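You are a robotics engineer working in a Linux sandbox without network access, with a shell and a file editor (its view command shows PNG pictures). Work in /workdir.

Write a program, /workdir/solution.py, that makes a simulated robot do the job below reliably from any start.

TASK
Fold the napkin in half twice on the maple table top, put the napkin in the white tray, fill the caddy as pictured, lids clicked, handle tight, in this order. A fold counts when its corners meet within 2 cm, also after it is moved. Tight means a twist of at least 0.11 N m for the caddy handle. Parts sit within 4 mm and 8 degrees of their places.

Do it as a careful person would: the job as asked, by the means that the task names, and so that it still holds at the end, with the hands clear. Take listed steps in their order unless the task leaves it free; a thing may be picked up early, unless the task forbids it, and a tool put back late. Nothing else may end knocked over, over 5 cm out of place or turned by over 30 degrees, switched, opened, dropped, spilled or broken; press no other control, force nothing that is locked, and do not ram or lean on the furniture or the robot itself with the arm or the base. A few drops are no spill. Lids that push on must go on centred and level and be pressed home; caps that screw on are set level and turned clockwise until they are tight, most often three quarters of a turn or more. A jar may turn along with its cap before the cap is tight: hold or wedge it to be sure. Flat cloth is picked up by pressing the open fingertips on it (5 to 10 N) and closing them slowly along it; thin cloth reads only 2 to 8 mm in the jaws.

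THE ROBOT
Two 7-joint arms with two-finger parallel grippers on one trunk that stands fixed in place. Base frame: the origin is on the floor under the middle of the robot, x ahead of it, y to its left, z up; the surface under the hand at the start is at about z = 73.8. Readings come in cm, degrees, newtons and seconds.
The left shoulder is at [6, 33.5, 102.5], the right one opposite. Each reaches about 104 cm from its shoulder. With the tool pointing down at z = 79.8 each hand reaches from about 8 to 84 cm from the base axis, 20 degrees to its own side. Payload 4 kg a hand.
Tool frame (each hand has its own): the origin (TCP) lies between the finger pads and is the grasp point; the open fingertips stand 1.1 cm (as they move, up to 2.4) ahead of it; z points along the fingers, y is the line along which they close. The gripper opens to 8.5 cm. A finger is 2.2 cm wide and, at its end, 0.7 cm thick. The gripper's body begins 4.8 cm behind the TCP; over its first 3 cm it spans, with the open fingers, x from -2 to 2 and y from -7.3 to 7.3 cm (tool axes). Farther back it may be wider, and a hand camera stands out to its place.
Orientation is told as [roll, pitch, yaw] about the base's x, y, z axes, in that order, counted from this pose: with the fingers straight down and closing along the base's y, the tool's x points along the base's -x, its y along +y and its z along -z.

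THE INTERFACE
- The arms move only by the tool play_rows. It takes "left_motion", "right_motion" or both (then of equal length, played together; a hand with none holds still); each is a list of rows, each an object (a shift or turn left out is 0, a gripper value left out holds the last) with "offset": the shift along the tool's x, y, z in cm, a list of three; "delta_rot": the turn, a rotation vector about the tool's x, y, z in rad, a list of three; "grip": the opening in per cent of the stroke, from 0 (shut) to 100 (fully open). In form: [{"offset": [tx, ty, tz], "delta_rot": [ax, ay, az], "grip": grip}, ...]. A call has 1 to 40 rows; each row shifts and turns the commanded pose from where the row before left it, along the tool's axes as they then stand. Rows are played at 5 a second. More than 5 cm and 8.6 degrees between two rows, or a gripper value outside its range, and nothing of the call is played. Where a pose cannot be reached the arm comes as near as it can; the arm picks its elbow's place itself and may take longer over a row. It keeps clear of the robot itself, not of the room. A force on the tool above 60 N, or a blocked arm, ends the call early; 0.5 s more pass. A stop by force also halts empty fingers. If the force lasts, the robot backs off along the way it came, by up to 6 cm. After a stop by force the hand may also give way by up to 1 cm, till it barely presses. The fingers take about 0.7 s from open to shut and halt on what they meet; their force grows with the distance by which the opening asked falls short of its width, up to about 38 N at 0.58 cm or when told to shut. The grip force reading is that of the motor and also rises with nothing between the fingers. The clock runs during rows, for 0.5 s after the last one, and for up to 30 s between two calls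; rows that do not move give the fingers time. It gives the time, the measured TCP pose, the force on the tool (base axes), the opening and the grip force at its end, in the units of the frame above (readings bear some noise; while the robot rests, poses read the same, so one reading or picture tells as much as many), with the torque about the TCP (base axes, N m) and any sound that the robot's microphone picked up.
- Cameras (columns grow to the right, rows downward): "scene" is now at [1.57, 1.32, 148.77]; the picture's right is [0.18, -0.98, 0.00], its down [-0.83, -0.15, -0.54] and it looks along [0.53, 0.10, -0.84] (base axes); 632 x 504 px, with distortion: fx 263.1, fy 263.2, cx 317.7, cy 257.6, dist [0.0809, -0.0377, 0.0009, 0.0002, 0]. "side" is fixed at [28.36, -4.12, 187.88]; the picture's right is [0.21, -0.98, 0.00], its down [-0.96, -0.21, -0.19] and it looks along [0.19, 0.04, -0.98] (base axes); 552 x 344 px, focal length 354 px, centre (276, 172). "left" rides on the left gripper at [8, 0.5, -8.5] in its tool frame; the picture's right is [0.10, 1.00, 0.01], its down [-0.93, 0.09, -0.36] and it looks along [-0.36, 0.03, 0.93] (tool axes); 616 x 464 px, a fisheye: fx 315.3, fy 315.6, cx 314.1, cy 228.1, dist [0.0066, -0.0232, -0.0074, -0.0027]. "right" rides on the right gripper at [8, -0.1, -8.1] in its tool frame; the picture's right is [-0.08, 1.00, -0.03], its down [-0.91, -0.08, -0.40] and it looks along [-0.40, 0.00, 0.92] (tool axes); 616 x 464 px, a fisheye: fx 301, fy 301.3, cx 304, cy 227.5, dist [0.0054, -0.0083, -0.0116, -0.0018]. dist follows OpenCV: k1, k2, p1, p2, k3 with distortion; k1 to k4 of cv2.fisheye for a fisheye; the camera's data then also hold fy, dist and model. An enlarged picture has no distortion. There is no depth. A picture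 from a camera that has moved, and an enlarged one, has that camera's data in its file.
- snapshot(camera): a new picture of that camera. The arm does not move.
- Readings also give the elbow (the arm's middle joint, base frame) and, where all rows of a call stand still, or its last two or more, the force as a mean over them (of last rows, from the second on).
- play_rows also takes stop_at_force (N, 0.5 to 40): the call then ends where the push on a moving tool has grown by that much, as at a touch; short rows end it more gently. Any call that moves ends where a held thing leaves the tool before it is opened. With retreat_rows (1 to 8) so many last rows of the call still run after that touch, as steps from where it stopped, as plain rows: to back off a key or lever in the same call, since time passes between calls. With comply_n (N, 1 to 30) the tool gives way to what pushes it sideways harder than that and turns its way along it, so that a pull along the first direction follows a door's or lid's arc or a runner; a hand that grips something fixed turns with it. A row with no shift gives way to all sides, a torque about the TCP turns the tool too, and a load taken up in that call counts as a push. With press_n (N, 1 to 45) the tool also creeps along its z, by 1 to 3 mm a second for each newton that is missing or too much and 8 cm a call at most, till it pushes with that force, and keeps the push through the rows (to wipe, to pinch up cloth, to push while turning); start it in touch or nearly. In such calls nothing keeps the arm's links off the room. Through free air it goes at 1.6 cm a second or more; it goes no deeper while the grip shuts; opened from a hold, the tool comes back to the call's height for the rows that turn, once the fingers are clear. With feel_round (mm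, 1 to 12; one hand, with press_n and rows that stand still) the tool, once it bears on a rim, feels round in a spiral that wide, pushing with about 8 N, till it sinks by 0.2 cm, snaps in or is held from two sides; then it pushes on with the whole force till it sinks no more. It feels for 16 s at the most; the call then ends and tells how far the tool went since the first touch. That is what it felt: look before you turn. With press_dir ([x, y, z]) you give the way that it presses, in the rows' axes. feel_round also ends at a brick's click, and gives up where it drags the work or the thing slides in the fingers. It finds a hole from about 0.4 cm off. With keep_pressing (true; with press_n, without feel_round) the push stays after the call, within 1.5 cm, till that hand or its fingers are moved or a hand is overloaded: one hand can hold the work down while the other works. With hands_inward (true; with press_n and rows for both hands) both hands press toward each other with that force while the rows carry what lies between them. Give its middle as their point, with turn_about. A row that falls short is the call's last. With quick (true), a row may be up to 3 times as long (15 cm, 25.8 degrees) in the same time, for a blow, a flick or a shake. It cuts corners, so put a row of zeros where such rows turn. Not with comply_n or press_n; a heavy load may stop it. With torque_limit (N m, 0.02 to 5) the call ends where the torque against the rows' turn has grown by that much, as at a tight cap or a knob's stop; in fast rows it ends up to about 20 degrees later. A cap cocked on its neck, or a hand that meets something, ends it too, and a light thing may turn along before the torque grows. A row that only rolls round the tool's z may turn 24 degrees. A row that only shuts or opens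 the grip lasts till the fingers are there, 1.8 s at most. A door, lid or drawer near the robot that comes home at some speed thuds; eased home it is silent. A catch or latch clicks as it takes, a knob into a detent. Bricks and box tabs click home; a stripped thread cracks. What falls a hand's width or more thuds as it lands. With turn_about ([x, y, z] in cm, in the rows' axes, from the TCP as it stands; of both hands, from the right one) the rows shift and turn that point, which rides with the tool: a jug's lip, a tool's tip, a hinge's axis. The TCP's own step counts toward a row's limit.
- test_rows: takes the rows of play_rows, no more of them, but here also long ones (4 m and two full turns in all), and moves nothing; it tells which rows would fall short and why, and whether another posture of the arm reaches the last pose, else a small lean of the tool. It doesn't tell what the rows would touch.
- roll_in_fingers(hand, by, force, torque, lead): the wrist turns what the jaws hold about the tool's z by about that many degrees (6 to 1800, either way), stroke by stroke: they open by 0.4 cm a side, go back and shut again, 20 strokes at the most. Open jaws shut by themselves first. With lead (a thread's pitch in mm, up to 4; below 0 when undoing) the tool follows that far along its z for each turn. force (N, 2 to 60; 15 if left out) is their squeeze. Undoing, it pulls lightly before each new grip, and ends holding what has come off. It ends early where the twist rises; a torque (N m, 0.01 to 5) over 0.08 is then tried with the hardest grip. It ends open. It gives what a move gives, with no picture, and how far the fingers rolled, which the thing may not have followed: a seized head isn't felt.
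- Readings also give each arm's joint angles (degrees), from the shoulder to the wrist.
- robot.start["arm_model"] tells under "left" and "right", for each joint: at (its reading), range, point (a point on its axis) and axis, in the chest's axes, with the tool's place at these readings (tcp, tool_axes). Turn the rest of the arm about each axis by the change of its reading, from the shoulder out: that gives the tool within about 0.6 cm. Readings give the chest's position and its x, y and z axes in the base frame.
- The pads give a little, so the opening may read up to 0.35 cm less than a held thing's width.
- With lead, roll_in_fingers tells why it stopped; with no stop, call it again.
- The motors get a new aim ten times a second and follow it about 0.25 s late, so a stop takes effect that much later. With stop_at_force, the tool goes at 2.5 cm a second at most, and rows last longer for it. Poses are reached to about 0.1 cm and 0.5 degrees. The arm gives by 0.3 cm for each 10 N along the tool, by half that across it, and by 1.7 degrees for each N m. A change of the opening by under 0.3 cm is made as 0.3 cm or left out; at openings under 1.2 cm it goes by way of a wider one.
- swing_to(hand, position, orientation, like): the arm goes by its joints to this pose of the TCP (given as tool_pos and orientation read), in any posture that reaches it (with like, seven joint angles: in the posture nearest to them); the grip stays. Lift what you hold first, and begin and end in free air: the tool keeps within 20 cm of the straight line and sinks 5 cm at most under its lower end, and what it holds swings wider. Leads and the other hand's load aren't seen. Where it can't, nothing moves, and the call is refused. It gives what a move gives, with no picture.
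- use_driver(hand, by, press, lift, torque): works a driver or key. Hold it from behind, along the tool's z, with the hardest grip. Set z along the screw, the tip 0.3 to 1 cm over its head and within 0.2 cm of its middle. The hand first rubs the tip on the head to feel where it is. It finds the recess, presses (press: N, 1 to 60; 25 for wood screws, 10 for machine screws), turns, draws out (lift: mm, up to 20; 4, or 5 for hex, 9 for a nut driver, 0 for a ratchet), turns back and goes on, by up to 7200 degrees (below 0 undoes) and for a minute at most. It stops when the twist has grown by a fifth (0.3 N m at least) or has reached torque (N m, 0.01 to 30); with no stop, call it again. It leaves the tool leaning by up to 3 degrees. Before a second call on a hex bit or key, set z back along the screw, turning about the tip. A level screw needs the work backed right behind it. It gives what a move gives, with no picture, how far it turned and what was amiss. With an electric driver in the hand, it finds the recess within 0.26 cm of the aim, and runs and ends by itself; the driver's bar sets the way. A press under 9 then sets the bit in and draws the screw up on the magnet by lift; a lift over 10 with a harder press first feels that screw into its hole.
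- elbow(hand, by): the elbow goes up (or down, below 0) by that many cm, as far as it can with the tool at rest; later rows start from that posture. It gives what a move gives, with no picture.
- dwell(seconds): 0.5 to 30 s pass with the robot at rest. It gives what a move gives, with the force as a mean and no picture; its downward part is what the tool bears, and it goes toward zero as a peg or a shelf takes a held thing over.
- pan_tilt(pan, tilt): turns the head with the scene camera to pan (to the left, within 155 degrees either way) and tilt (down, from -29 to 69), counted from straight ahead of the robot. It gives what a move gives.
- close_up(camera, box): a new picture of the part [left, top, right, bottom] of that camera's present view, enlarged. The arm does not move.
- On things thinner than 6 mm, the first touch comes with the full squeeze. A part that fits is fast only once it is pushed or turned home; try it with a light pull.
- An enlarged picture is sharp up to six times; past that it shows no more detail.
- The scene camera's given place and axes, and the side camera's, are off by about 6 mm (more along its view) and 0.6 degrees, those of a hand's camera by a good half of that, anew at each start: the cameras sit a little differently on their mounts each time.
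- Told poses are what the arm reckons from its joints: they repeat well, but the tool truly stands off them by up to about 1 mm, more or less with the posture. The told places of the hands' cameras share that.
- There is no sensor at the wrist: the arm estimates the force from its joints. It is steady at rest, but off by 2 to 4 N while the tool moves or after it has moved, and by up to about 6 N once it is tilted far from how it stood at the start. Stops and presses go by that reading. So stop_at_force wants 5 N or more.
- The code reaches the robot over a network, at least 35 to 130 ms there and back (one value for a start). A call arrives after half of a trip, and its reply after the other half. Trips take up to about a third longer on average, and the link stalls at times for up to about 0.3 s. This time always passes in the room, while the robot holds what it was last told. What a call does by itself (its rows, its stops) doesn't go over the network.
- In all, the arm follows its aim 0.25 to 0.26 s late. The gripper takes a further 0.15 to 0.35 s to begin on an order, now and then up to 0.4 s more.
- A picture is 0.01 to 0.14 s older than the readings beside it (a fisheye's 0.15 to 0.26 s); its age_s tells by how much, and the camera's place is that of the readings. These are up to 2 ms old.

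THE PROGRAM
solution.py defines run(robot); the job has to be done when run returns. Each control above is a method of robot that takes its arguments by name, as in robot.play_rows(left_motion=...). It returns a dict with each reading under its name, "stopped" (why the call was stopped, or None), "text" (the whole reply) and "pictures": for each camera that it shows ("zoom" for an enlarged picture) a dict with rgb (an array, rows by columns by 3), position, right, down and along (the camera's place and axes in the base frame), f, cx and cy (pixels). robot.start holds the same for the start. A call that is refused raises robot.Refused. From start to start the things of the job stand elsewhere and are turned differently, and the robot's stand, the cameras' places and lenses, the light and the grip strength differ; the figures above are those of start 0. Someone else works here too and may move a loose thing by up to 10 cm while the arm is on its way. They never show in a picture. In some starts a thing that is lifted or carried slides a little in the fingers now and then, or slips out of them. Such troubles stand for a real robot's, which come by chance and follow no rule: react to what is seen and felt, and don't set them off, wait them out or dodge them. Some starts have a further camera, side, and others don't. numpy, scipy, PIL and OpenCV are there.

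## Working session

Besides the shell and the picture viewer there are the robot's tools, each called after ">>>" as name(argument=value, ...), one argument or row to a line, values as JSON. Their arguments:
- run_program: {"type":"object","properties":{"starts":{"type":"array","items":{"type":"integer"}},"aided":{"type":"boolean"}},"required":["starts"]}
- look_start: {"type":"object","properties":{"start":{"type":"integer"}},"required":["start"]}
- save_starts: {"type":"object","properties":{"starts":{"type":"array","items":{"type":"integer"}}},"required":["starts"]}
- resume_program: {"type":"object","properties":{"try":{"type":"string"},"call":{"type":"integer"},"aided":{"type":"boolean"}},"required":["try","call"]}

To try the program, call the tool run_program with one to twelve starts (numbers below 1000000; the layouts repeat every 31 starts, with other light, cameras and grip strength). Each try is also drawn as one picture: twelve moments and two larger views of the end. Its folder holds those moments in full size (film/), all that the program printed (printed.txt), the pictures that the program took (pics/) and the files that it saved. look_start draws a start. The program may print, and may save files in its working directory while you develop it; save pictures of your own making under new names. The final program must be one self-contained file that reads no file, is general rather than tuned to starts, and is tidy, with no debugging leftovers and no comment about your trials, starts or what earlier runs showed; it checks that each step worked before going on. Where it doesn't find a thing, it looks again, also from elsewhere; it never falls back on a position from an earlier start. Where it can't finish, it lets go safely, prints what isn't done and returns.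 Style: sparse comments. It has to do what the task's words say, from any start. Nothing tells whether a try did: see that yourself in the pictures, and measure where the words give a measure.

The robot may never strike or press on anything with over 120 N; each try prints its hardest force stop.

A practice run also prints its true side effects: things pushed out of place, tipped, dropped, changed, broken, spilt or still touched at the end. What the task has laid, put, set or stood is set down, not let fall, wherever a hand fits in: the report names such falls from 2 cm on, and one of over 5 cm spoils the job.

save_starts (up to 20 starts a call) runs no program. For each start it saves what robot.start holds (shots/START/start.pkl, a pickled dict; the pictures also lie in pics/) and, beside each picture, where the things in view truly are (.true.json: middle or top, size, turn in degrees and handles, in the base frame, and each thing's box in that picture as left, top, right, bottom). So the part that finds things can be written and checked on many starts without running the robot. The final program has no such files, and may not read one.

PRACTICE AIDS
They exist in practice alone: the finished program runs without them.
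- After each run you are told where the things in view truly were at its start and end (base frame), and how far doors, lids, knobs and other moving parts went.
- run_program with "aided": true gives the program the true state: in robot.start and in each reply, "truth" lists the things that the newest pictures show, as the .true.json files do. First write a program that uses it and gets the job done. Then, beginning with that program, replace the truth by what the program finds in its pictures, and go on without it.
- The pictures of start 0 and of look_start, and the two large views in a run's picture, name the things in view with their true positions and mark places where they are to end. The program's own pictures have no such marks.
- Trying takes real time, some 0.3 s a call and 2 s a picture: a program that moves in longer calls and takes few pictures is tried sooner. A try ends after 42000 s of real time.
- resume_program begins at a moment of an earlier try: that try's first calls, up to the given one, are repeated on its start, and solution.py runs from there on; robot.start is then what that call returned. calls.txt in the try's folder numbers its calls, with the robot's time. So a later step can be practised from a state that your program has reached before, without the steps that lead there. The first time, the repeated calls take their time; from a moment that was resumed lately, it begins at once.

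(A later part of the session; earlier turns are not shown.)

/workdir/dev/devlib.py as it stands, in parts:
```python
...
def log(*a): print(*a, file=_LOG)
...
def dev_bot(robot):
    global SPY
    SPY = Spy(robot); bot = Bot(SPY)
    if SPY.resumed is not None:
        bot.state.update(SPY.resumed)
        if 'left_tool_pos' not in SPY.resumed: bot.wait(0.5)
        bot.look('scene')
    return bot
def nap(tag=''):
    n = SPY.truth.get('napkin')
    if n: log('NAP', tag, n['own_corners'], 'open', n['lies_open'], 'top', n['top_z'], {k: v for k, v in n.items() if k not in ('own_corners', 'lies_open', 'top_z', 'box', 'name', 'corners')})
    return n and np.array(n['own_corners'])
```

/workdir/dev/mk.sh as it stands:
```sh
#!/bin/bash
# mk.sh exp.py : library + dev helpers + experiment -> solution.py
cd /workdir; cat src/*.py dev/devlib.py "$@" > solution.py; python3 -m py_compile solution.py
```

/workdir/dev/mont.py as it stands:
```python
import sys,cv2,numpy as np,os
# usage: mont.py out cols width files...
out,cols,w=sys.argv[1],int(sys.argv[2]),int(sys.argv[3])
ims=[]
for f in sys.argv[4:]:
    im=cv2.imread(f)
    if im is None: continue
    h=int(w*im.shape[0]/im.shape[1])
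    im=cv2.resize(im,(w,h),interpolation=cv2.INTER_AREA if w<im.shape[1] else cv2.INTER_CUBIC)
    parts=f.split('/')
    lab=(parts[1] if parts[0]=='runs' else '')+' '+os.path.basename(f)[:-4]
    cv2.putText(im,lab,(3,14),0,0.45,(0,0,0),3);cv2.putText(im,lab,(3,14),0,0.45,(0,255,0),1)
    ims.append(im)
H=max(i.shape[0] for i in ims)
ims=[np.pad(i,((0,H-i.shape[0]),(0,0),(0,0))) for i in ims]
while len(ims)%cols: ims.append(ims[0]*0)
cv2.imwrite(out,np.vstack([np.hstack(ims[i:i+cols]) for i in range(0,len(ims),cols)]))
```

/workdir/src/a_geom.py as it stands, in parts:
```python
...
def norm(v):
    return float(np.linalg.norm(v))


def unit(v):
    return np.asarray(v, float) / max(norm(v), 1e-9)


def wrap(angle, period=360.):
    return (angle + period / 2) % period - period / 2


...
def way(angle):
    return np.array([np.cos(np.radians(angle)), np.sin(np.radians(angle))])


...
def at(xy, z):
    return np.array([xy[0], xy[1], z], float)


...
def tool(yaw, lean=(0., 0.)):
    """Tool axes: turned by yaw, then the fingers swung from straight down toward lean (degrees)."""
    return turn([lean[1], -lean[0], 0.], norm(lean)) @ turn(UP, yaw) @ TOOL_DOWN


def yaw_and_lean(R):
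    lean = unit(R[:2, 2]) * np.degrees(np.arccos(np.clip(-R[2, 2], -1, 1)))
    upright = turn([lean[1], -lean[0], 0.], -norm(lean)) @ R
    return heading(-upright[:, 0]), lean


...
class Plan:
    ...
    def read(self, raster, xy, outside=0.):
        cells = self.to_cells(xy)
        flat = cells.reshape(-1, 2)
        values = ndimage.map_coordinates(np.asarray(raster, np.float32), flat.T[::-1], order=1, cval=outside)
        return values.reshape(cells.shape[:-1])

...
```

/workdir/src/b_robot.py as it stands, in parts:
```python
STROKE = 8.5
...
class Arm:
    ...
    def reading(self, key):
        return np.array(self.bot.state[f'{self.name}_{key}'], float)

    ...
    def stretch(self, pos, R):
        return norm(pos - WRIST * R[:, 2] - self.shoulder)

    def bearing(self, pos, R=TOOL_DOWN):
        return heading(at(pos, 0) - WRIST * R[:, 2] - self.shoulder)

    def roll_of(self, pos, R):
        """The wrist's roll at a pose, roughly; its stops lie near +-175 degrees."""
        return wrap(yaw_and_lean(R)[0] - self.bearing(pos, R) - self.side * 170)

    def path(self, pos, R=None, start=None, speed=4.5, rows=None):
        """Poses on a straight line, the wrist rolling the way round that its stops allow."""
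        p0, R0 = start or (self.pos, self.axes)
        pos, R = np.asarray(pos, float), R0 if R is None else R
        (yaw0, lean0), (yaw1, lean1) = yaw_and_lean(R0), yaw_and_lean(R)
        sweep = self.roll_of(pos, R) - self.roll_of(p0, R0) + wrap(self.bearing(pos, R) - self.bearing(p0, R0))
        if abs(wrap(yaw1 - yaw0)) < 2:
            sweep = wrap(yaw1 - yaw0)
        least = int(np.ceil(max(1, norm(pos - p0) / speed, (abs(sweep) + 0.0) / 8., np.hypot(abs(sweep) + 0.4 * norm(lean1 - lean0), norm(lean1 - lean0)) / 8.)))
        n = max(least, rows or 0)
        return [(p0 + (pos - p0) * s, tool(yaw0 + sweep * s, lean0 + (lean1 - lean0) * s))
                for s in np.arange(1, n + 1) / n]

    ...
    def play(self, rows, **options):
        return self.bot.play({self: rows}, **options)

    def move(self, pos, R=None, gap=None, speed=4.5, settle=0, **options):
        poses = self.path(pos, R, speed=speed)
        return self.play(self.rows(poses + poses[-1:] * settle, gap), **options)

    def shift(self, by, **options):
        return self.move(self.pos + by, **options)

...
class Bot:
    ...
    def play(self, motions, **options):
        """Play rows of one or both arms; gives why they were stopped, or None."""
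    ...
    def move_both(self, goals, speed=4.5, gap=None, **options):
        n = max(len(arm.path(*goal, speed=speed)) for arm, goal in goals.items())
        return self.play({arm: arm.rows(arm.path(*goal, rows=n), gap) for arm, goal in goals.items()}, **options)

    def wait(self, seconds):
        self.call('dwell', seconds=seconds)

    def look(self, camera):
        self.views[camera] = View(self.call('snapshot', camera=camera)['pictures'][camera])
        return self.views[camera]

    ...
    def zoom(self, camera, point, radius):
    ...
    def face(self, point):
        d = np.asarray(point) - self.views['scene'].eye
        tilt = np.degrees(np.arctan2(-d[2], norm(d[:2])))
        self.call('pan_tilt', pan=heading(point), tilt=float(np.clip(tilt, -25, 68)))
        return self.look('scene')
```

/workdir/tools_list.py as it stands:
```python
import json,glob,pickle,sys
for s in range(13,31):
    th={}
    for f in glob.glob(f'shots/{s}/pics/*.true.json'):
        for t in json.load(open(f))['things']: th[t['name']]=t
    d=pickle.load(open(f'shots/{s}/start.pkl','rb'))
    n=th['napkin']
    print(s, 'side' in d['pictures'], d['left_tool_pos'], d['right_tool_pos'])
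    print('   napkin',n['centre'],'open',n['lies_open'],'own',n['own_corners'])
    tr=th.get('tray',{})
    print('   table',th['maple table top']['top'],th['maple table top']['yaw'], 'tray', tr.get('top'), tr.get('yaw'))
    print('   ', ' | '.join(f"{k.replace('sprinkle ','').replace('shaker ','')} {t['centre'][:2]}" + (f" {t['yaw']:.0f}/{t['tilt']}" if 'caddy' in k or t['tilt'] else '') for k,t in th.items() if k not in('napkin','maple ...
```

>>> run_program(
  starts=[0,3],
  aided=true,
)

```text
start 0: the program ran to its end; ended at 43 s after 27 calls; force stops 0; side effects: ws napkin is still touched; picture: runs/005_start0/film.png
truly, at the start (base frame, cm): napkin middle [58.8, 9.7, 75.5], its own corners [[51.7, 19.1, 73.9], [52.2, 12.8, 74.0], [70.7, -1.1, 73.8], [52.4, 11.7, 75.3]], 29% lying open; maple table top top [65.0, 47.8, 73.8], turned -85.0 degrees; tray top [54.9, 37.4, 74.2], turned -43.0 degrees; sprinkle caddy middle [66.1, -14.7, 75.6], turned 87.0 degrees; pink sprinkle shaker middle [48.4, -32.0, 76.8], turned -78.0 degrees; blue sprinkle shaker middle [49.6, 0.3, 76.8], turned 144.0 degrees; yellow sprinkle shaker middle [64.6, -24.9, 76.8], turned 72.0 degrees; purple sprinkle shaker middle [41.8, -23.1, 76.8], turned -140.0 degrees; pink shaker lid middle [55.4, -6.7, 74.5], turned -41.0 degrees; blue shaker lid middle [52.1, -25.4, 74.5], turned -132.0 degrees; yellow shaker lid middle [50.4, -17.3, 74.5], turned -33.0 degrees; purple shaker lid middle [74.0, -31.8, 74.5], turned -22.0 degrees; caddy handle middle [42.2, -31.2, 75.2], turned -63.0 degrees; white tray middle [54.9, 37.4, 74.8], turned -43.0 degrees
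truly, at the end (base frame, cm): napkin middle [49.6, 6.8, 101.1], its own corners [[43.6, 2.6, 80.7], [48.0, 8.5, 93.7], [47.9, 10.1, 124.4], [45.4, 10.5, 94.3]], 10% lying open; maple table top top [65.0, 47.8, 73.8], turned -85.0 degrees; tray top [54.9, 37.4, 74.2], turned -43.0 degrees; sprinkle caddy middle [66.1, -14.7, 75.6], turned 87.0 degrees; pink sprinkle shaker middle [48.4, -32.0, 76.8], turned -78.0 degrees; blue sprinkle shaker middle [49.6, 0.3, 76.8], turned 144.0 degrees; yellow sprinkle shaker middle [64.6, -24.9, 76.8], turned 72.0 degrees; purple sprinkle shaker middle [41.8, -23.1, 76.8], turned -140.0 degrees; pink shaker lid middle [55.4, -6.7, 74.5], turned -41.0 degrees; blue shaker lid middle [52.1, -25.4, 74.5], turned -132.0 degrees; yellow shaker lid middle [50.4, -17.3, 74.5], turned -33.0 degrees; purple shaker lid middle [74.0, -31.8, 74.5], turned -22.0 degrees; caddy handle middle [42.2, -31.2, 75.2], turned -63.0 degrees; white tray middle [54.9, 37.4, 74.8], turned -43.0 degrees; white pack middle [39.8, 54.5, 74.8], turned -83.0 degrees; blue pack middle [50.0, 59.4, 74.8], turned -77.0 degrees

start 3: the program ran to its end; ended at 28 s after 27 calls; force stops 0; side effects: none; picture: runs/005_start3/film.png
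truly, at the start (base frame, cm): napkin middle [58.1, 0.8, 75.1], its own corners [[53.9, 13.7, 74.1], [52.5, 1.8, 73.2], [67.8, -8.3, 73.2], [54.8, 3.0, 77.9]], 24% lying open; maple table top top [60.5, 39.5, 73.1], turned -84.0 degrees; tray top [45.6, 26.8, 73.5], turned -98.0 degrees; sprinkle caddy middle [62.2, -24.9, 74.9], turned -109.0 degrees; pink sprinkle shaker middle [52.4, -41.8, 76.1], turned 84.0 degrees; blue sprinkle shaker middle [38.2, -26.3, 76.1], turned -55.0 degrees; yellow sprinkle shaker middle [57.4, -40.4, 76.1], turned 12.0 degrees; purple sprinkle shaker middle [42.0, -17.4, 76.1], turned 0.0 degrees; pink shaker lid middle [48.3, -31.7, 73.8], turned 136.0 degrees; blue shaker lid middle [45.0, -25.3, 73.8], turned 21.0 degrees; yellow shaker lid middle [43.3, -40.2, 73.8], turned -39.0 degrees; purple shaker lid middle [48.6, -19.1, 73.8], turned -50.0 degrees; caddy handle middle [69.2, -36.0, 74.5], turned 47.0 degrees; white tray middle [45.6, 26.8, 74.1], turned -98.0 degrees; caddy leaflet middle [81.6, -6.2, 86.4], turned -86.0 degrees; blue pack middle [51.2, 44.2, 74.2], turned -21.0 degrees
truly, at the end (base frame, cm): napkin middle [58.1, 0.8, 75.1], its own corners [[53.9, 13.7, 74.1], [52.5, 1.8, 73.2], [67.8, -8.3, 73.2], [54.8, 3.0, 77.9]], 24% lying open; maple table top top [60.5, 39.5, 73.1], turned -84.0 degrees; tray top [45.6, 26.8, 73.5], turned -98.0 degrees; sprinkle caddy middle [62.2, -24.9, 74.9], turned -109.0 degrees; pink sprinkle shaker middle [52.4, -41.8, 76.1], turned 84.0 degrees; blue sprinkle shaker middle [38.2, -26.3, 76.1], turned -55.0 degrees; yellow sprinkle shaker middle [57.4, -40.4, 76.1], turned 12.0 degrees; purple sprinkle shaker middle [42.0, -17.4, 76.1], turned 0.0 degrees; pink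 shaker lid middle [48.3, -31.7, 73.8], turned 136.0 degrees; blue shaker lid middle [45.0, -25.3, 73.8], turned 21.0 degrees; yellow shaker lid middle [43.3, -40.2, 73.8], turned -39.0 degrees; purple shaker lid middle [48.6, -19.1, 73.8], turned -50.0 degrees; caddy handle middle [69.2, -36.0, 74.5], turned 47.0 degrees; white tray middle [45.6, 26.8, 74.1], turned -98.0 degrees; blue pack middle [51.2, 44.2, 74.2], turned -21.0 degrees; caddy leaflet middle [81.6, -6.2, 86.4], turned -86.0 degrees
```

```bash
cd /workdir; ls runs; cat runs/005*/log.txt | cut -c1-230; stat -c '%n %w %y' runs/00[56]*/log.txt; grep NAP runs/006*/log.txt | tail -3
```

```text
003_start0
004_start0
005_start0
005_start3
NAP  [[51.7, 19.1, 73.9], [52.2, 12.8, 74.0], [70.7, -1.1, 73.8], [52.4, 11.7, 75.3]] open 0.29 top 80.1 {'centre': [58.8, 9.7, 75.5]}
  #1 play_rows  r1.5 t2.4 L [34.96, 45.08, 105.02] [-0.2, 0.1, 70.2] F[0.0, 0.4, 0.2] g8.53 j[-35, 2, -12, 104, 0, 74, 132] 
  #2 pan_tilt {'pan': 6.34019174590991, 'tilt': 50.971987781373045} r0.6 t3.6  
  #3 snapshot {'camera': 'scene'} r0.6 t  
  #4 play_rows  r1.4 t6.1 R [68.8, -0.57, 85.23] [-0.1, 0.0, -15.1] F[0.1, 1.3, 0.7] g3.48 j[21, 73, -46, 22, 44, 91, 128] 
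  #5 play_rows  r2.2 t8.0 R [68.79, -0.54, 76.73] [0.0, -0.1, -15.0] F[-0.2, 2.0, -0.4] g3.48 j[18, 78, -47, 30, 46, 81, 125] 
  #6 play_rows {'press_n': 6} r19.9 t15.4 R [68.9, -0.6, 76.24] [0.2, 0.0, -15.2] F[-0.4, 1.0, 5.3] g0.2 j[18, 78, -47, 30, 46, 81, 125] 
  #7 play_rows  r8.4 t18.0 R [58.69, 9.65, 96.51] [0.1, 0.2, -15.2] F[-0.1, 1.4, -0.7] g0.2 j[32, 64, -46, 20, 41, 101, 118] 
  #8 play_rows  r11.1 t21.5 R [47.9, 8.0, 124.98] [34.1, -8.6, -32.4] F[-0.1, 1.5, 0.1] g0.2 j[9, 23, -61, 62, 30, 72, 88] 
  #9 dwell {'seconds': 1} r4.3 t23.1  
  #10 close_up {'camera': 'scene', 'box': [184, 138, 435, 339]} r0.8 t  
NAP  [[51.6, 15.3, 81.4], [46.0, 7.8, 94.0], [50.0, 7.5, 124.1], [49.8, 7.9, 94.3]] open 0.09 top 124.1 {'centre': [46.3, 10.5, 101.7]}
  #11 swing_to  r10.3 t27.7 L [48.03, 30.04, 88.03] [92.9, 89.1, -177.2] F[0.0, 1.3, 1.7] g8.53 j[-62, 84, -51, 89, -22, 73, 130] 
  #12 snapshot {'camera': 'left'} r1.3 t  
NAP  [[51.4, 15.2, 81.4], [46.1, 7.8, 94.0], [50.0, 7.5, 124.1], [49.9, 7.8, 94.3]] open 0.09 top 124.1 {'centre': [46.2, 10.4, 101.7]}
  #13 play_rows  r4.8 t29.7 R [47.94, 8.0, 125.01] [31.2, 16.7, -70.3] F[0.8, 1.5, -1.1] g0.2 j[13, 20, -51, 62, 24, 71, 47] 
  #14 dwell {'seconds': 0.5} r3.6 t30.8  
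  #15 snapshot {'camera': 'left'} r1.0 t  
NAP  [[53.1, 7.2, 82.4], [45.1, 11.6, 95.2], [49.0, 6.8, 123.3], [45.9, 8.2, 95.4]] open 0.09 top 124.0 {'centre': [47.9, 11.9, 102.8]}
  #16 play_rows  r6.3 t32.7 R [48.0, 8.0, 124.96] [10.2, 33.8, -117.2] F[-0.5, 1.5, 0.6] g0.2 j[18, 18, -41, 62, 18, 69, 5] 
  #17 dwell {'seconds': 0.5} r3.4 t33.9  
  #18 snapshot {'camera': 'left'} r0.9 t  
NAP  [[53.1, 4.6, 82.6], [47.9, 11.3, 95.3], [47.7, 7.1, 122.7], [47.2, 8.5, 95.6]] open 0.09 top 124.1 {'centre': [50.2, 11.2, 102.9]}
  #19 play_rows  r5.8 t35.9 R [47.98, 8.04, 124.99] [-19.2, 29.7, -170.1] F[-0.4, 1.1, -0.6] g0.2 j[23, 17, -33, 62, 14, 69, -37] 
  #20 dwell {'seconds': 0.5} r3.2 t37.0  
  #21 snapshot {'camera': 'left'} r1.0 t  
NAP  [[50.6, 2.9, 82.4], [49.3, 9.9, 95.1], [46.8, 8.3, 122.9], [46.3, 8.5, 95.7]] open 0.09 top 123.9 {'centre': [51.3, 9.7, 102.7]}
  #22 play_rows  r6.6 t38.9 R [47.98, 8.01, 125.03] [-33.9, 8.4, 147.3] F[-1.1, 0.4, -0.2] g0.2 j[26, 16, -27, 62, 11, 69, -81] 
  #23 dwell {'seconds': 0.5} r3.6 t40.1  
  #24 snapshot {'camera': 'left'} r1.0 t  
NAP  [[48.0, 2.0, 81.5], [48.8, 8.5, 94.4], [46.9, 9.6, 123.6], [45.2, 8.5, 95.2]] open 0.09 top 123.8 {'centre': [51.0, 8.1, 101.9]}
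  #25 play_rows  r5.1 t42.0 R [47.99, 8.0, 125.02] [-31.8, -16.7, 109.7] F[0.2, 0.6, -0.2] g0.2 j[31, 15, -19, 63, 8, 67, -124] 
  #26 dwell {'seconds': 0.5} r2.8 t43.1  
  #27 snapshot {'camera': 'left'} r1.1 t  
NAP  [[43.6, 2.7, 80.7], [48.0, 8.5, 93.7], [47.9, 10.1, 124.4], [45.4, 10.6, 94.3]] open 0.1 top 124.4 {'centre': [49.6, 6.8, 101.1]}
NAP  [[53.9, 13.7, 74.1], [52.5, 1.8, 73.2], [67.8, -8.3, 73.2], [54.8, 3.0, 77.9]] open 0.24 top 79.7 {'centre': [58.1, 0.8, 75.1]}
  #1 play_rows  r1.9 t3.1 L [35.14, 44.94, 105.01] [-0.1, 0.2, 70.0] F[-0.9, -0.2, -0.9] g8.52 j[-36, 2, -14, 104, 0, 74, 132] 
  #2 pan_tilt {'pan': 6.34019174590991, 'tilt': 51.10263275231791} r0.6 t4.2  
  #3 snapshot {'camera': 'scene'} r0.6 t  
  #4 play_rows  r1.9 t7.2 R [61.07, -19.61, 92.12] [-0.1, 0.0, -26.2] F[-0.4, 2.6, 0.6] g3.52 j[44, 79, 114, 72, -86, 116, -175] 
  #5 play_rows  r0.5 t7.9 R [61.06, -19.53, 91.95] [-0.1, -0.1, -26.2] F[-0.5, 1.2, 1.0] g3.52 j[44, 80, 116, 72, -88, 117, -175] 
  #6 play_rows {'press_n': 6} r1.8 t10.4 R [61.08, -19.51, 91.15] [-0.1, -0.1, -26.2] F[-0.5, 1.7, 2.2] g0.0 j[44, 81, 115, 73, -88, 117, -175] 
  #7 play_rows  r0.9 t11.2 R [60.73, -18.62, 91.35] [0.6, -0.2, -25.7] F[0.1, -0.5, 0.8] g0.0 j[45, 81, 116, 74, -89, 118, -175] 
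  #8 play_rows  r0.8 t12.1 R [59.8, -16.96, 93.67] [2.5, -1.3, -25.8] F[1.9, 0.5, -0.4] g0.0 j[48, 79, 117, 76, -88, 118, -175] 
  #9 dwell {'seconds': 1} r1.0 t13.7  
  #10 close_up {'camera': 'scene', 'box': [166, 104, 450, 331]} r0.5 t  
NAP  [[53.9, 13.7, 74.1], [52.5, 1.8, 73.2], [67.8, -8.3, 73.2], [54.8, 3.0, 77.9]] open 0.24 top 79.7 {'centre': [58.1, 0.8, 75.1]}
  #11 swing_to  r3.9 t18.8 L [48.01, 29.95, 87.98] [92.8, 89.0, -177.3] F[0.3, -1.0, -1.9] g8.52 j[-62, 84, -51, 89, -22, 73, 130] 
  #12 snapshot {'camera': 'left'} r1.0 t  
NAP  [[53.9, 13.7, 74.1], [52.5, 1.8, 73.2], [67.8, -8.3, 73.2], [54.8, 3.0, 77.9]] open 0.24 top 79.7 {'centre': [58.1, 0.8, 75.1]}
  #13 play_rows  r0.6 t19.6 R [59.62, -16.82, 93.98] [3.0, -1.0, -25.8] F[0.8, 1.5, -0.1] g0.0 j[48, 78, 117, 76, -88, 118, -175] 
  #14 dwell {'seconds': 0.5} r0.7 t20.6  
  #15 snapshot {'camera': 'left'} r0.7 t  
NAP  [[53.9, 13.7, 74.1], [52.5, 1.8, 73.2], [67.8, -8.3, 73.2], [54.8, 3.0, 77.9]] open 0.24 top 79.7 {'centre': [58.1, 0.8, 75.1]}
  #16 play_rows  r0.6 t21.4 R [59.39, -16.77, 94.07] [3.2, -1.5, -26.3] F[1.4, 1.0, -0.7] g0.0 j[48, 78, 117, 77, -88, 118, -175] 
  #17 dwell {'seconds': 0.5} r0.8 t22.4  
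  #18 snapshot {'camera': 'left'} r0.6 t  
NAP  [[53.9, 13.7, 74.1], [52.5, 1.8, 73.2], [67.8, -8.3, 73.2], [54.8, 3.0, 77.9]] open 0.24 top 79.7 {'centre': [58.1, 0.8, 75.1]}
  #19 play_rows  r0.8 t23.2 R [59.33, -16.8, 94.21] [3.6, -1.2, -26.9] F[2.0, -0.4, -0.7] g0.0 j[48, 78, 117, 77, -88, 118, -176] 
  #20 dwell {'seconds': 0.5} r0.9 t24.3  
  #21 snapshot {'camera': 'left'} r0.8 t  
NAP  [[53.9, 13.7, 74.1], [52.5, 1.8, 73.2], [67.8, -8.3, 73.2], [54.8, 3.0, 77.9]] open 0.24 top 79.7 {'centre': [58.1, 0.8, 75.1]}
  #22 play_rows  r0.7 t25.1 R [59.21, -16.8, 94.18] [3.9, -1.6, -26.9] F[2.0, -1.0, -0.8] g0.0 j[49, 78, 118, 78, -88, 118, -175] 
  #23 dwell {'seconds': 0.5} r0.8 t26.1  
  #24 snapshot {'camera': 'left'} r0.7 t  
NAP  [[53.9, 13.7, 74.1], [52.5, 1.8, 73.2], [67.8, -8.3, 73.2], [54.8, 3.0, 77.9]] open 0.24 top 79.7 {'centre': [58.1, 0.8, 75.1]}
  #25 play_rows  r0.7 t26.9 R [59.09, -16.8, 94.31] [3.9, -1.6, -27.4] F[1.9, -1.1, -0.5] g0.0 j[49, 78, 118, 78, -88, 118, -176] 
  #26 dwell {'seconds': 0.5} r0.8 t27.9  
  #27 snapshot {'camera': 'left'} r0.7 t  
NAP  [[53.9, 13.7, 74.1], [52.5, 1.8, 73.2], [67.8, -8.3, 73.2], [54.8, 3.0, 77.9]] open 0.24 top 79.7 {'centre': [58.1, 0.8, 75.1]}
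runs/005_start0/log.txt 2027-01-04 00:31:07.038916425 +0000 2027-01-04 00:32:59.794921816 +0000
runs/005_start3/log.txt 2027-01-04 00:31:07.754916460 +0000 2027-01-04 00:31:33.890917709 +0000grep: runs/006*/log.txt: No such file or directory
```

```bash
cd /workdir; python3 dev/mont.py pics/m.png 4 450 $(ls runs/005_start0/pics/*.png | grep -v -e scene -e 000_ | head -8); python3 -c "
import pickle
for s in range(31):
    d=pickle.load(open(f'shots/{s}/start.pkl','rb')); print(s,[round(x) for x in d['left_joint angles']],[round(x) for x in d['right_joint angles']], d['left_orientation'][2], d['right_orientation'][2])" | awk 'NR%3==1 || NR==23 || NR==4'
```

```text
0 [2, 22, -39, 83, 14, 80, 139] [-31, 34, -69, 89, 32, 79, 138] 0.1 -0.1
3 [3, 33, -35, 74, 19, 78, 142] [29, 32, 64, 79, -29, 86, -147] 0.0 0.0
6 [22, 23, -17, 77, 7, 80, 142] [37, 31, 68, 85, -28, 83, -149] -0.1 0.0
9 [5, 19, -33, 80, 10, 84, 143] [36, 29, 69, 90, -27, 80, -144] 0.0 0.2
12 [-16, 26, -46, 82, 19, 79, 149] [-22, 31, -62, 78, 27, 87, 142] 0.1 -0.1
15 [8, 21, -32, 78, 11, 84, 140] [-31, 30, -68, 82, 28, 86, 144] 0.1 0.0
18 [11, 37, -31, 70, 18, 78, 139] [38, 33, 67, 90, -31, 78, -148] 0.0 -0.1
21 [6, 19, -32, 80, 10, 84, 143] [-20, 33, -61, 82, 29, 82, 140] 0.0 0.3
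22 [-17, 24, 29, 76, -11, 83, -135] [16, 32, 50, 89, -26, 71, -142] 0.0 0.1
24 [3, 33, -35, 73, 19, 80, 143] [-30, 39, -71, 82, 37, 84, 140] 0.0 -0.1
27 [-16, 32, -52, 84, 25, 77, 142] [-28, 32, -58, 81, 27, 81, 150] 0.0 0.0
30 [16, 13, 44, 91, -9, 79, -151] [6, 24, 33, 76, -13, 84, -154] -0.1 0.0
```

View /workdir/pics/m.png

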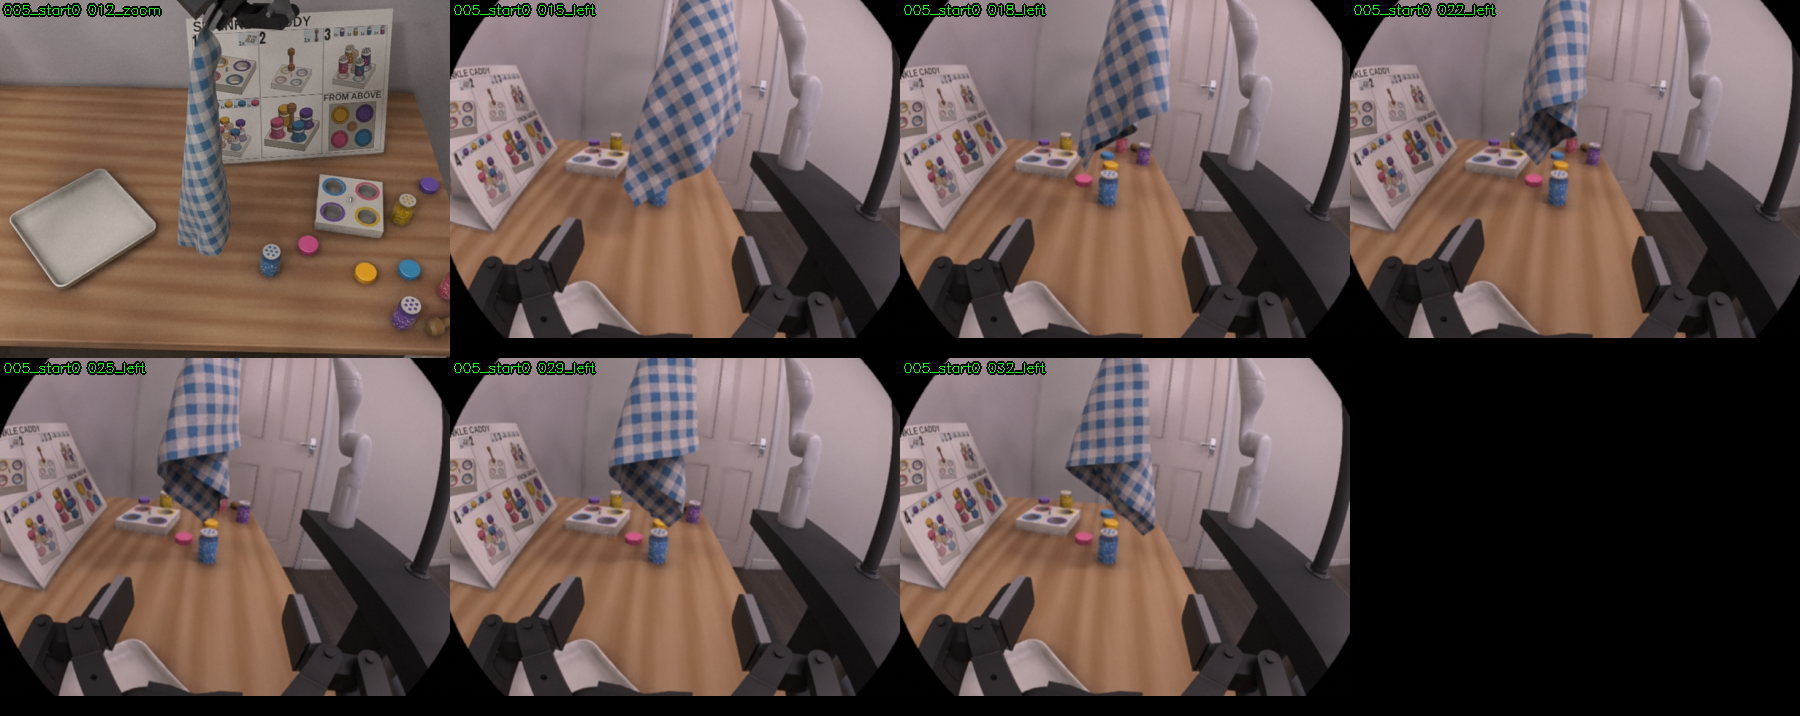

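```bash
cd /workdir; rm tools_list.py; cat > dev/truth.py <<'E'
import json,glob,pickle,numpy as np
def truth(s):
    th={}
    for f in glob.glob(f'/workdir/shots/{s}/pics/*.true.json'):
        for t in json.load(open(f))['things']: th[t['name']]=t
    return th
E
cat > dev/space.py <<'E'
from truth import *
import cv2
from scipy import ndimage
ims=[]
for s in range(31):
    th=truth(s); T=th['maple table top']; a=np.radians(T['yaw']+90); c=np.array(T['top'][:2])
    M=np.array([[np.cos(a),np.sin(a)],[-np.sin(a),np.cos(a)]])
    tf=lambda p:M@(np.array(p[:2])-c)+[33.75,83.05]
    k=2
    occ=np.zeros((68*k+40,130*k),np.uint8)
    def box(p,sz,yaw,img,v=255):
        b=np.radians(yaw); R=np.array([[np.cos(b),-np.sin(b)],[np.sin(b),np.cos(b)]])
        P=np.array([p+R@(np.array(q)*sz[:2]/2) for q in((1,1),(-1,1),(-1,-1),(1,-1))])
        cv2.fillPoly(img,[np.round((P[:,::-1]+[0,10])*k).astype(np.int32)],v)
    A=T['yaw']+90
    box(tf(th['tray']['top']),np.array([21.,21]),th['tray']['yaw']-A,occ)
    box(tf(th['sprinkle caddy']['centre']),np.array([13.,13]),th['sprinkle caddy']['yaw']-A,occ)
    if 'caddy leaflet' in th:
        l=th['caddy leaflet']; lp,ly=tf(l['centre']),l['yaw']-A
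    else: lp,ly=np.array([51,33.]),-88
    box(lp,np.array([42,19.3]),ly,occ)
    occ[:,92*k:]=255
    occ2=occ.copy()
    for n,t in th.items():
        if 'shaker' in n: box(tf(t['centre']),np.array([3.6,3.6]),0,occ2,160)
        if 'handle' in n: box(tf(t['centre']),np.array([9.2,2.8]),t['yaw']-A,occ2,160)
    out=[]
    for o in (occ,occ2):
        o=o.copy(); o[:10*k]=80; o[77*k:]=80; o[:,:1]=80
        D=ndimage.distance_transform_edt(o==0)/k-ndimage.distance_transform_edt(o>0)/k
        best=(-99,)
        for ang in range(-45,45,5):
            K=np.zeros((50*k+1,50*k+1),np.uint8); cv2.fillPoly(K,[np.round(cv2.boxPoints(((25*k,25*k),(32*k,32*k),ang))).astype(np.int32)],1)
            E=cv2.erode(np.clip(D*10+100,0,255).astype(np.uint8),K); i=np.unravel_index(E.argmax(),E.shape)
            if E.max()/10-10>best[0]: best=(round(E.max()/10-10,1),ang,i[0]/k-10,i[1]/k)
        out.append(best)
    print(s,'nap',tf(th['napkin']['centre']).round(),'leaf',(lp.round(),ly) if 'caddy leaflet' in th else '',*[tuple(float(x) for x in o) for o in out])
    im=cv2.cvtColor(o,cv2.COLOR_GRAY2BGR); b=out[0]
    cv2.polylines(im,[np.round(cv2.boxPoints(((b[3]*k,(b[2]+10)*k),(32*k,32*k),b[1]))).astype(np.int32)],1,(0,255,0))
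    cv2.putText(im,str(s),(5,15),0,0.5,(0,255,255)); ims.append(im[::-1,::-1][:,50:])
ims.append(ims[0]*0)
cv2.imwrite('../pics/m.png',np.vstack([np.hstack(ims[i:i+8]) for i in range(0,32,8)]))
E
cd dev; python3 space.py
```

```text
0 nap [24. 46.] leaf  (-0.5, 10.0, 16.0, 0.0) (-1.5, 0.0, 52.0, 69.5)
1 nap [25. 46.] leaf  (2.5, 0.0, 44.0, 73.0) (2.5, 0.0, 44.0, 73.0)
2 nap [21. 45.] leaf  (-0.5, 10.0, 16.0, 0.0) (-2.0, -20.0, 18.5, 43.0)
3 nap [27. 45.] leaf (array([50., 35.]), -92.0) (1.5, 0.0, 48.0, 74.0) (1.5, 0.0, 48.0, 74.0)
4 nap [23. 47.] leaf  (2.5, 0.0, 45.5, 73.0) (2.5, 0.0, 45.5, 73.0)
5 nap [24. 49.] leaf (array([52., 25.]), -99.0) (1.0, -15.0, 20.0, 42.0) (1.0, 0.0, 50.0, 64.0)
6 nap [19. 46.] leaf  (-0.5, 5.0, 16.0, 0.0) (-2.0, -20.0, 18.5, 40.5)
7 nap [22. 46.] leaf (array([51., 34.]), -88.0) (-0.5, 10.0, 16.0, 0.0) (-2.0, 0.0, 14.5, 0.0)
8 nap [23. 47.] leaf  (2.0, 0.0, 48.5, 72.5) (2.0, 0.0, 48.5, 72.5)
9 nap [20. 44.] leaf  (-0.5, 15.0, 16.5, 0.0) (-1.5, 0.0, 52.0, 69.5)
10 nap [23. 47.] leaf  (3.0, -5.0, 20.0, 47.0) (2.5, 0.0, 41.5, 73.0)
11 nap [22. 47.] leaf  (1.0, 0.0, 50.0, 71.5) (1.0, 0.0, 50.0, 71.5)
12 nap [27. 45.] leaf (array([52., 35.]), -77.0) (1.0, 0.0, 50.0, 74.5) (1.0, 0.0, 50.0, 74.5)
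13 nap [28. 41.] leaf  (-0.5, -10.0, 28.0, 0.0) (-1.0, -10.0, 21.5, 44.0)
14 nap [20. 42.] leaf  (-0.5, 25.0, 18.0, 0.0) (-2.0, 10.0, 14.5, 0.0)
15 nap [21. 44.] leaf  (1.0, 0.0, 16.5, 47.0) (0.5, 0.0, 21.5, 46.5)
16 nap [20. 45.] leaf  (4.5, 0.0, 20.0, 42.0) (2.5, 5.0, 19.5, 44.0)
17 nap [23. 48.] leaf  (1.5, 0.0, 49.5, 72.0) (1.5, 0.0, 49.5, 72.0)
18 nap [24. 47.] leaf  (-0.5, -5.0, 25.5, 0.0) (-2.0, -40.0, 34.0, 0.0)
19 nap [22. 46.] leaf  (1.5, 0.0, 49.5, 72.0) (1.5, 0.0, 49.5, 72.0)
20 nap [25. 47.] leaf  (2.5, 0.0, 48.0, 73.0) (2.5, 0.0, 48.0, 73.0)
21 nap [25. 46.] leaf  (1.5, 0.0, 17.0, 45.0) (-2.0, -30.0, 20.0, 42.5)
22 nap [27. 46.] leaf (array([53., 32.]), -97.0) (2.5, -10.0, 20.5, 43.5) (-2.0, -20.0, 24.0, 45.5)
23 nap [25. 49.] leaf (array([47., 29.]), -92.0) (0.5, 0.0, 16.0, 45.0) (-2.0, -20.0, 18.5, 41.5)
24 nap [20. 46.] leaf  (0.5, 10.0, 18.5, 47.0) (-1.0, 0.0, 51.5, 70.0)
25 nap [27. 46.] leaf  (2.5, 0.0, 48.0, 73.0) (2.5, 0.0, 48.0, 73.0)
26 nap [21. 40.] leaf  (2.5, 0.0, 47.0, 73.0) (2.5, 0.0, 47.0, 73.0)
27 nap [22. 47.] leaf (array([52., 24.]), -86.0) (2.2, 0.0, 48.5, 64.0) (2.2, 0.0, 48.5, 64.0)
28 nap [26. 44.] leaf  (2.0, -10.0, 20.0, 44.0) (-1.0, 0.0, 25.0, 43.5)
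29 nap [23. 46.] leaf (array([51., 31.]), -88.0) (2.0, 0.0, 17.5, 42.5) (-2.0, -30.0, 20.0, 39.0)
30 nap [24. 46.] leaf  (-0.5, 5.0, 16.0, 0.0) (-1.5, -5.0, 25.0, 44.5)
```

View /workdir/pics/m.png

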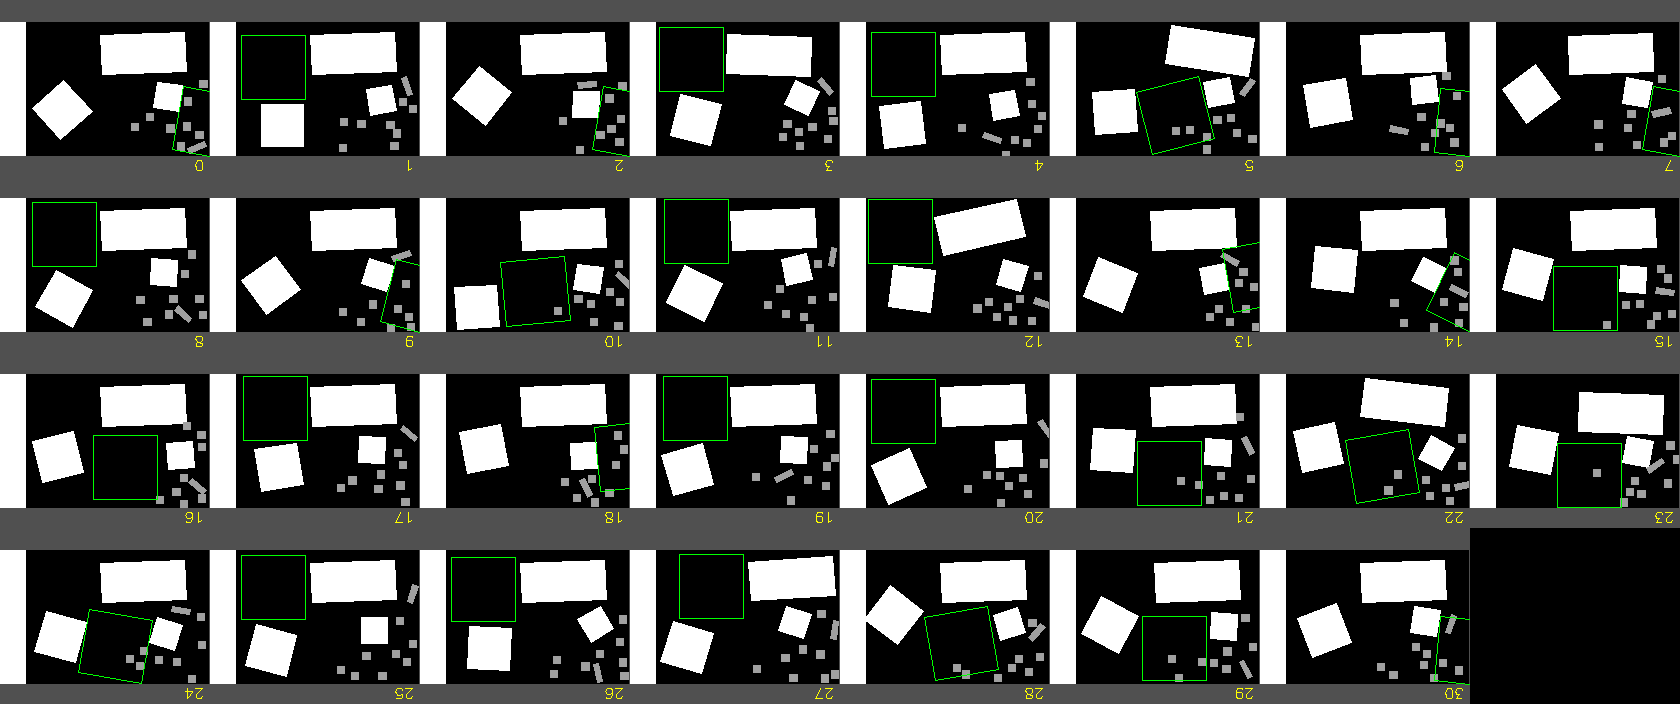

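```bash
cd /workdir
python3 - <<'E'
import re
s=open('/workdir/src/b_robot.py').read()
old=s[s.index("        sweep = self.roll_of(pos, R)"):s.index("        n = max(least, rows or 0)")]
new='''        roll0 = self.roll_of(p0, R0)
        if start is None:
            roll0 += 360 * round((-self.side * self.joints[6] - roll0) / 360)
        swung = wrap(self.bearing(pos, R) - self.bearing(p0, R0))
        sweep = wrap(yaw1 - yaw0)
        roll1 = roll0 + sweep - swung
        if abs(roll1) > 180 and abs(sweep) > 2:
            sweep -= 360 * np.sign(roll1)
        swing = norm(lean1 - lean0)
        least = int(np.ceil(max(1, norm(pos - p0) / speed, np.hypot(abs(sweep) + 0.4 * swing, swing) / 8)))
'''
s=s.replace(old,new).replace("self.side * 170","self.side * 174")
open('/workdir/src/b_robot.py','w').write(s)
E
cat > dev/cloth0.py <<'E'
def pinch_axes(arm, p, pleat, away=None):
    best=None
    for yaw in (pleat, pleat+180):
        for tilt in range(-50,51,5):
            R=tool(yaw, way(yaw)*tilt); pos=np.array(p)-R[:,2]*2.35
            c=abs(tilt)+10*max(0,arm.stretch(pos,R)-69)+3*max(0,abs(arm.roll_of(pos,R))-125)+0.02*abs(arm.roll_of(pos,R))
            if best is None or c<best[0]: best=(c,R)
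    return best[1]
def pinch_pos(xy,R,tz): return at(xy, tz+1.1*abs(R[2,0])) - R[:,2]*2.35
def pinch(arm, xy, R, tz, gap=3.5, f=6):
    p = pinch_pos(xy,R,tz)
    arm.move(p+[0,0,9], R, gap=gap)
    arm.move(p+[0,0,0.4], R)
    g=100*gap/STROKE
    arm.play([{}]*1+[{'grip':0}], press_n=f)
def hold(arm, tip, yaw, out=(0,0)):
    """pose with fingertips at tip; leaning as needed for reach"""
    tip=np.array(tip,float); d=unit((tip-arm.shoulder)[:2])
    for t in range(0,70,3):
        R=tool(yaw, np.array(out)+d*t); pos=tip-R[:,2]*2.35
        if arm.stretch(pos,R)<69: break
    return pos,R
def yaw_of(arm): return yaw_and_lean(arm.axes)[0]
E
cat > dev/e2.py <<'E'
def run(robot):
    bot = dev_bot(robot); L,Rt=bot.arms
    tz=SPY.truth['maple table top']['top'][2]
    c=nap()
    bot.face([55,8,80])
    Q=np.array([63.5,-2.6]); A=np.array([53.7,19.3])
    pinch(Rt,Q,pinch_axes(Rt,at(Q,tz),-65),tz)
    pinch(L,A,pinch_axes(L,at(A,tz),20),tz)
    nap()
    bot.zoom('scene',[58,8,78],20)
    yl,yr=yaw_of(L),yaw_of(Rt)
    bot.move_both({L:hold(L,[54,21,tz+30],yl),Rt:hold(Rt,[56,-7,tz+30],yr)},speed=3)
    bot.zoom('scene',[55,8,90],22); nap()
    bot.move_both({L:hold(L,[55,25,tz+30],yl+50),Rt:hold(Rt,[55,-9,tz+30],yr)},speed=3)
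    bot.zoom('scene',[55,8,90],22); nap()
    L.shift([0,10,0],speed=0.5,stop_at_force=5)
    bot.zoom('scene',[55,8,90],22); nap(); log(norm(L.tip-Rt.tip))
    bot.look('left'); bot.look('right')
    bot.wait(0.5)
E
dev/mk.sh dev/cloth0.py dev/e2.py
```

```text
(no output)
```

>>> run_program(
  starts=[0],
  aided=true,
)

```text
start 0: the program ran to its end; ended at 26 s after 18 calls; force stops 0; side effects: ws napkin is still touched; picture: runs/006_start0/film.png
truly, at the start (base frame, cm): napkin middle [58.8, 9.7, 75.5], its own corners [[51.7, 19.1, 73.9], [52.2, 12.8, 74.0], [70.7, -1.1, 73.8], [52.4, 11.7, 75.3]], 29% lying open; maple table top top [65.0, 47.8, 73.8], turned -85.0 degrees; tray top [54.9, 37.4, 74.2], turned -43.0 degrees; sprinkle caddy middle [66.1, -14.7, 75.6], turned 87.0 degrees; pink sprinkle shaker middle [48.4, -32.0, 76.8], turned -78.0 degrees; blue sprinkle shaker middle [49.6, 0.3, 76.8], turned 144.0 degrees; yellow sprinkle shaker middle [64.6, -24.9, 76.8], turned 72.0 degrees; purple sprinkle shaker middle [41.8, -23.1, 76.8], turned -140.0 degrees; pink shaker lid middle [55.4, -6.7, 74.5], turned -41.0 degrees; blue shaker lid middle [52.1, -25.4, 74.5], turned -132.0 degrees; yellow shaker lid middle [50.4, -17.3, 74.5], turned -33.0 degrees; purple shaker lid middle [74.0, -31.8, 74.5], turned -22.0 degrees; caddy handle middle [42.2, -31.2, 75.2], turned -63.0 degrees; white tray middle [54.9, 37.4, 74.8], turned -43.0 degrees
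truly, at the end (base frame, cm): napkin middle [55.4, 8.8, 98.8], its own corners [[53.4, 28.1, 103.7], [55.0, 10.7, 85.0], [55.4, -11.4, 98.3], [54.7, 6.4, 86.4]], 14% lying open; maple table top top [65.0, 47.8, 73.8], turned -85.0 degrees; tray top [54.9, 37.4, 74.2], turned -43.0 degrees; sprinkle caddy middle [66.1, -14.7, 75.6], turned 87.0 degrees; pink sprinkle shaker middle [48.4, -32.0, 76.8], turned -78.0 degrees; blue sprinkle shaker middle [49.6, 0.3, 76.8], turned 144.0 degrees; yellow sprinkle shaker middle [64.6, -24.9, 76.8], turned 72.0 degrees; purple sprinkle shaker middle [41.8, -23.1, 76.8], turned -140.0 degrees; pink shaker lid middle [55.4, -6.7, 74.5], turned -41.0 degrees; blue shaker lid middle [52.1, -25.4, 74.5], turned -132.0 degrees; yellow shaker lid middle [50.4, -17.3, 74.5], turned -33.0 degrees; purple shaker lid middle [74.0, -31.8, 74.5], turned -22.0 degrees; caddy handle middle [42.2, -31.2, 75.2], turned -63.0 degrees; white tray middle [54.9, 37.4, 74.8], turned -43.0 degrees; caddy leaflet middle [88.1, -0.4, 87.0], turned -77.0 degrees; white pack middle [39.8, 54.5, 74.8], turned -83.0 degrees
```

```bash
cd /workdir; cat > dev/last.sh <<'E'
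#!/bin/bash
# last.sh [cols width] : montage of newest run's pictures
cd /workdir; d=$(ls -dt runs/* | head -1); echo $d
python3 dev/mont.py pics/m.png ${1:-3} ${2:-480} $(ls $d/pics/*.png | grep -v -e _scene -e /000_ | tail -${3:-12})
E
chmod +x dev/last.sh; dev/last.sh; cut -c1-250 $(ls -dt runs/* | head -1)/log.txt
```

```text
runs/006_start0
NAP  [[51.7, 19.1, 73.9], [52.2, 12.8, 74.0], [70.7, -1.1, 73.8], [52.4, 11.7, 75.3]] open 0.29 top 80.1 {'centre': [58.8, 9.7, 75.5]}
  #1 pan_tilt {'pan': 8.2758928270752, 'tilt': 51.93954716663111} r0.6 t1.2  
  #2 snapshot {'camera': 'scene'} r0.6 t  
  #3 play_rows  r1.8 t4.5 R [63.47, -2.64, 85.24] [0.0, -0.1, -64.8] F[-0.1, 1.0, 0.6] g3.48 j[15, 61, -37, 50, 33, 77, 72] 
  #4 play_rows  r3.3 t6.2 R [63.51, -2.47, 76.59] [0.0, 0.3, -65.3] F[-0.7, 1.2, -0.4] g3.48 j[14, 67, -36, 54, 36, 68, 69] 
  #5 play_rows {'press_n': 6} r7.1 t8.1 R [63.56, -2.42, 76.24] [0.2, 0.3, -65.3] F[-2.4, 2.1, 6.9] g0.17 j[14, 68, -36, 55, 36, 67, 69] 
  #6 play_rows  r23.4 t13.7 L [53.74, 19.28, 85.17] [0.1, -0.1, -159.9] F[-0.2, 0.4, 0.4] g3.57 j[23, 37, 11, 93, -9, 51, -28] 
  #7 play_rows  r4.8 t14.8 L [53.65, 19.35, 76.55] [-0.1, 0.1, -160.0] F[-1.1, 0.0, 0.1] g3.57 j[22, 45, 10, 96, -11, 39, -27] 
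  #8 play_rows {'press_n': 6} r8.2 t16.6 L [53.72, 19.34, 76.33] [0.0, 0.3, -160.0] F[-1.9, 0.4, 6.3] g0.17 j[22, 46, 10, 96, -11, 38, -27] 
NAP  [[52.5, 18.4, 73.8], [52.2, 12.7, 74.0], [69.4, -3.8, 73.8], [52.5, 11.4, 75.3]] open 0.27 top 79.5 {'centre': [59.0, 9.4, 75.3]}
  #9 close_up {'camera': 'scene', 'box': [249, 200, 392, 313]} r1.1 t  
  #10 play_rows  r11.3 t19.6 L [54.07, 20.93, 105.82] [0.0, -0.1, -160.0] F[-0.4, -0.6, -0.2] g0.17 j[22, 26, 13, 71, -6, 84, -30] R [56.01, -6.97, 105.66] [-0.3, 0.0, -65.3] F[-1.3, 0.8, 0.8] g0.17 j[10, 42, -43, 52, 27, 95, 72] 
  #11 close_up {'camera': 'scene', 'box': [231, 169, 409, 311]} r1.2 t  
NAP  [[52.6, 20.6, 102.2], [54.9, 9.1, 80.4], [56.3, -10.3, 98.1], [54.8, 1.7, 82.1]] open 0.2 top 104.1 {'centre': [56.2, 6.3, 94.7]}
  #12 play_rows  r6.9 t21.7 L [55.07, 24.98, 106.09] [-0.1, -0.1, -110.1] F[-1.6, 0.4, -0.9] g0.17 j[23, 27, 24, 70, -10, 85, -71] R [55.02, -8.94, 106.13] [0.3, -0.2, -65.3] F[0.9, 1.7, -0.8] g0.17 j[7, 39, -44, 57, 26, 92, 72] 
  #13 close_up {'camera': 'scene', 'box': [231, 169, 409, 311]} r1.0 t  
NAP  [[54.0, 23.9, 102.7], [55.5, 10.2, 83.7], [55.3, -12.0, 98.4], [55.0, 4.3, 85.0]] open 0.12 top 105.0 {'centre': [55.8, 7.4, 97.8]}
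  #14 play_rows {'stop_at_force': 5} r9.2 t24.7 L [55.05, 28.93, 106.18] [0.0, -0.2, -110.2] F[-0.3, -2.6, 0.9] g0.12 j[19, 26, 24, 72, -10, 85, -66] stopped in row 10 (left hand): the force on the tool changed by as much as was asked; the commanded 
  #15 close_up {'camera': 'scene', 'box': [231, 169, 409, 311]} r1.4 t  
NAP  [[53.4, 28.1, 103.7], [55.2, 10.7, 85.0], [55.4, -11.4, 98.4], [54.6, 6.4, 86.4]] open 0.14 top 105.1 {'centre': [55.4, 8.8, 98.8]}
37.65102837456617
  #16 snapshot {'camera': 'left'} r1.5 t  
  #17 snapshot {'camera': 'right'} r1.3 t  
  #18 dwell {'seconds': 0.5} r5.0 t26.2  
```

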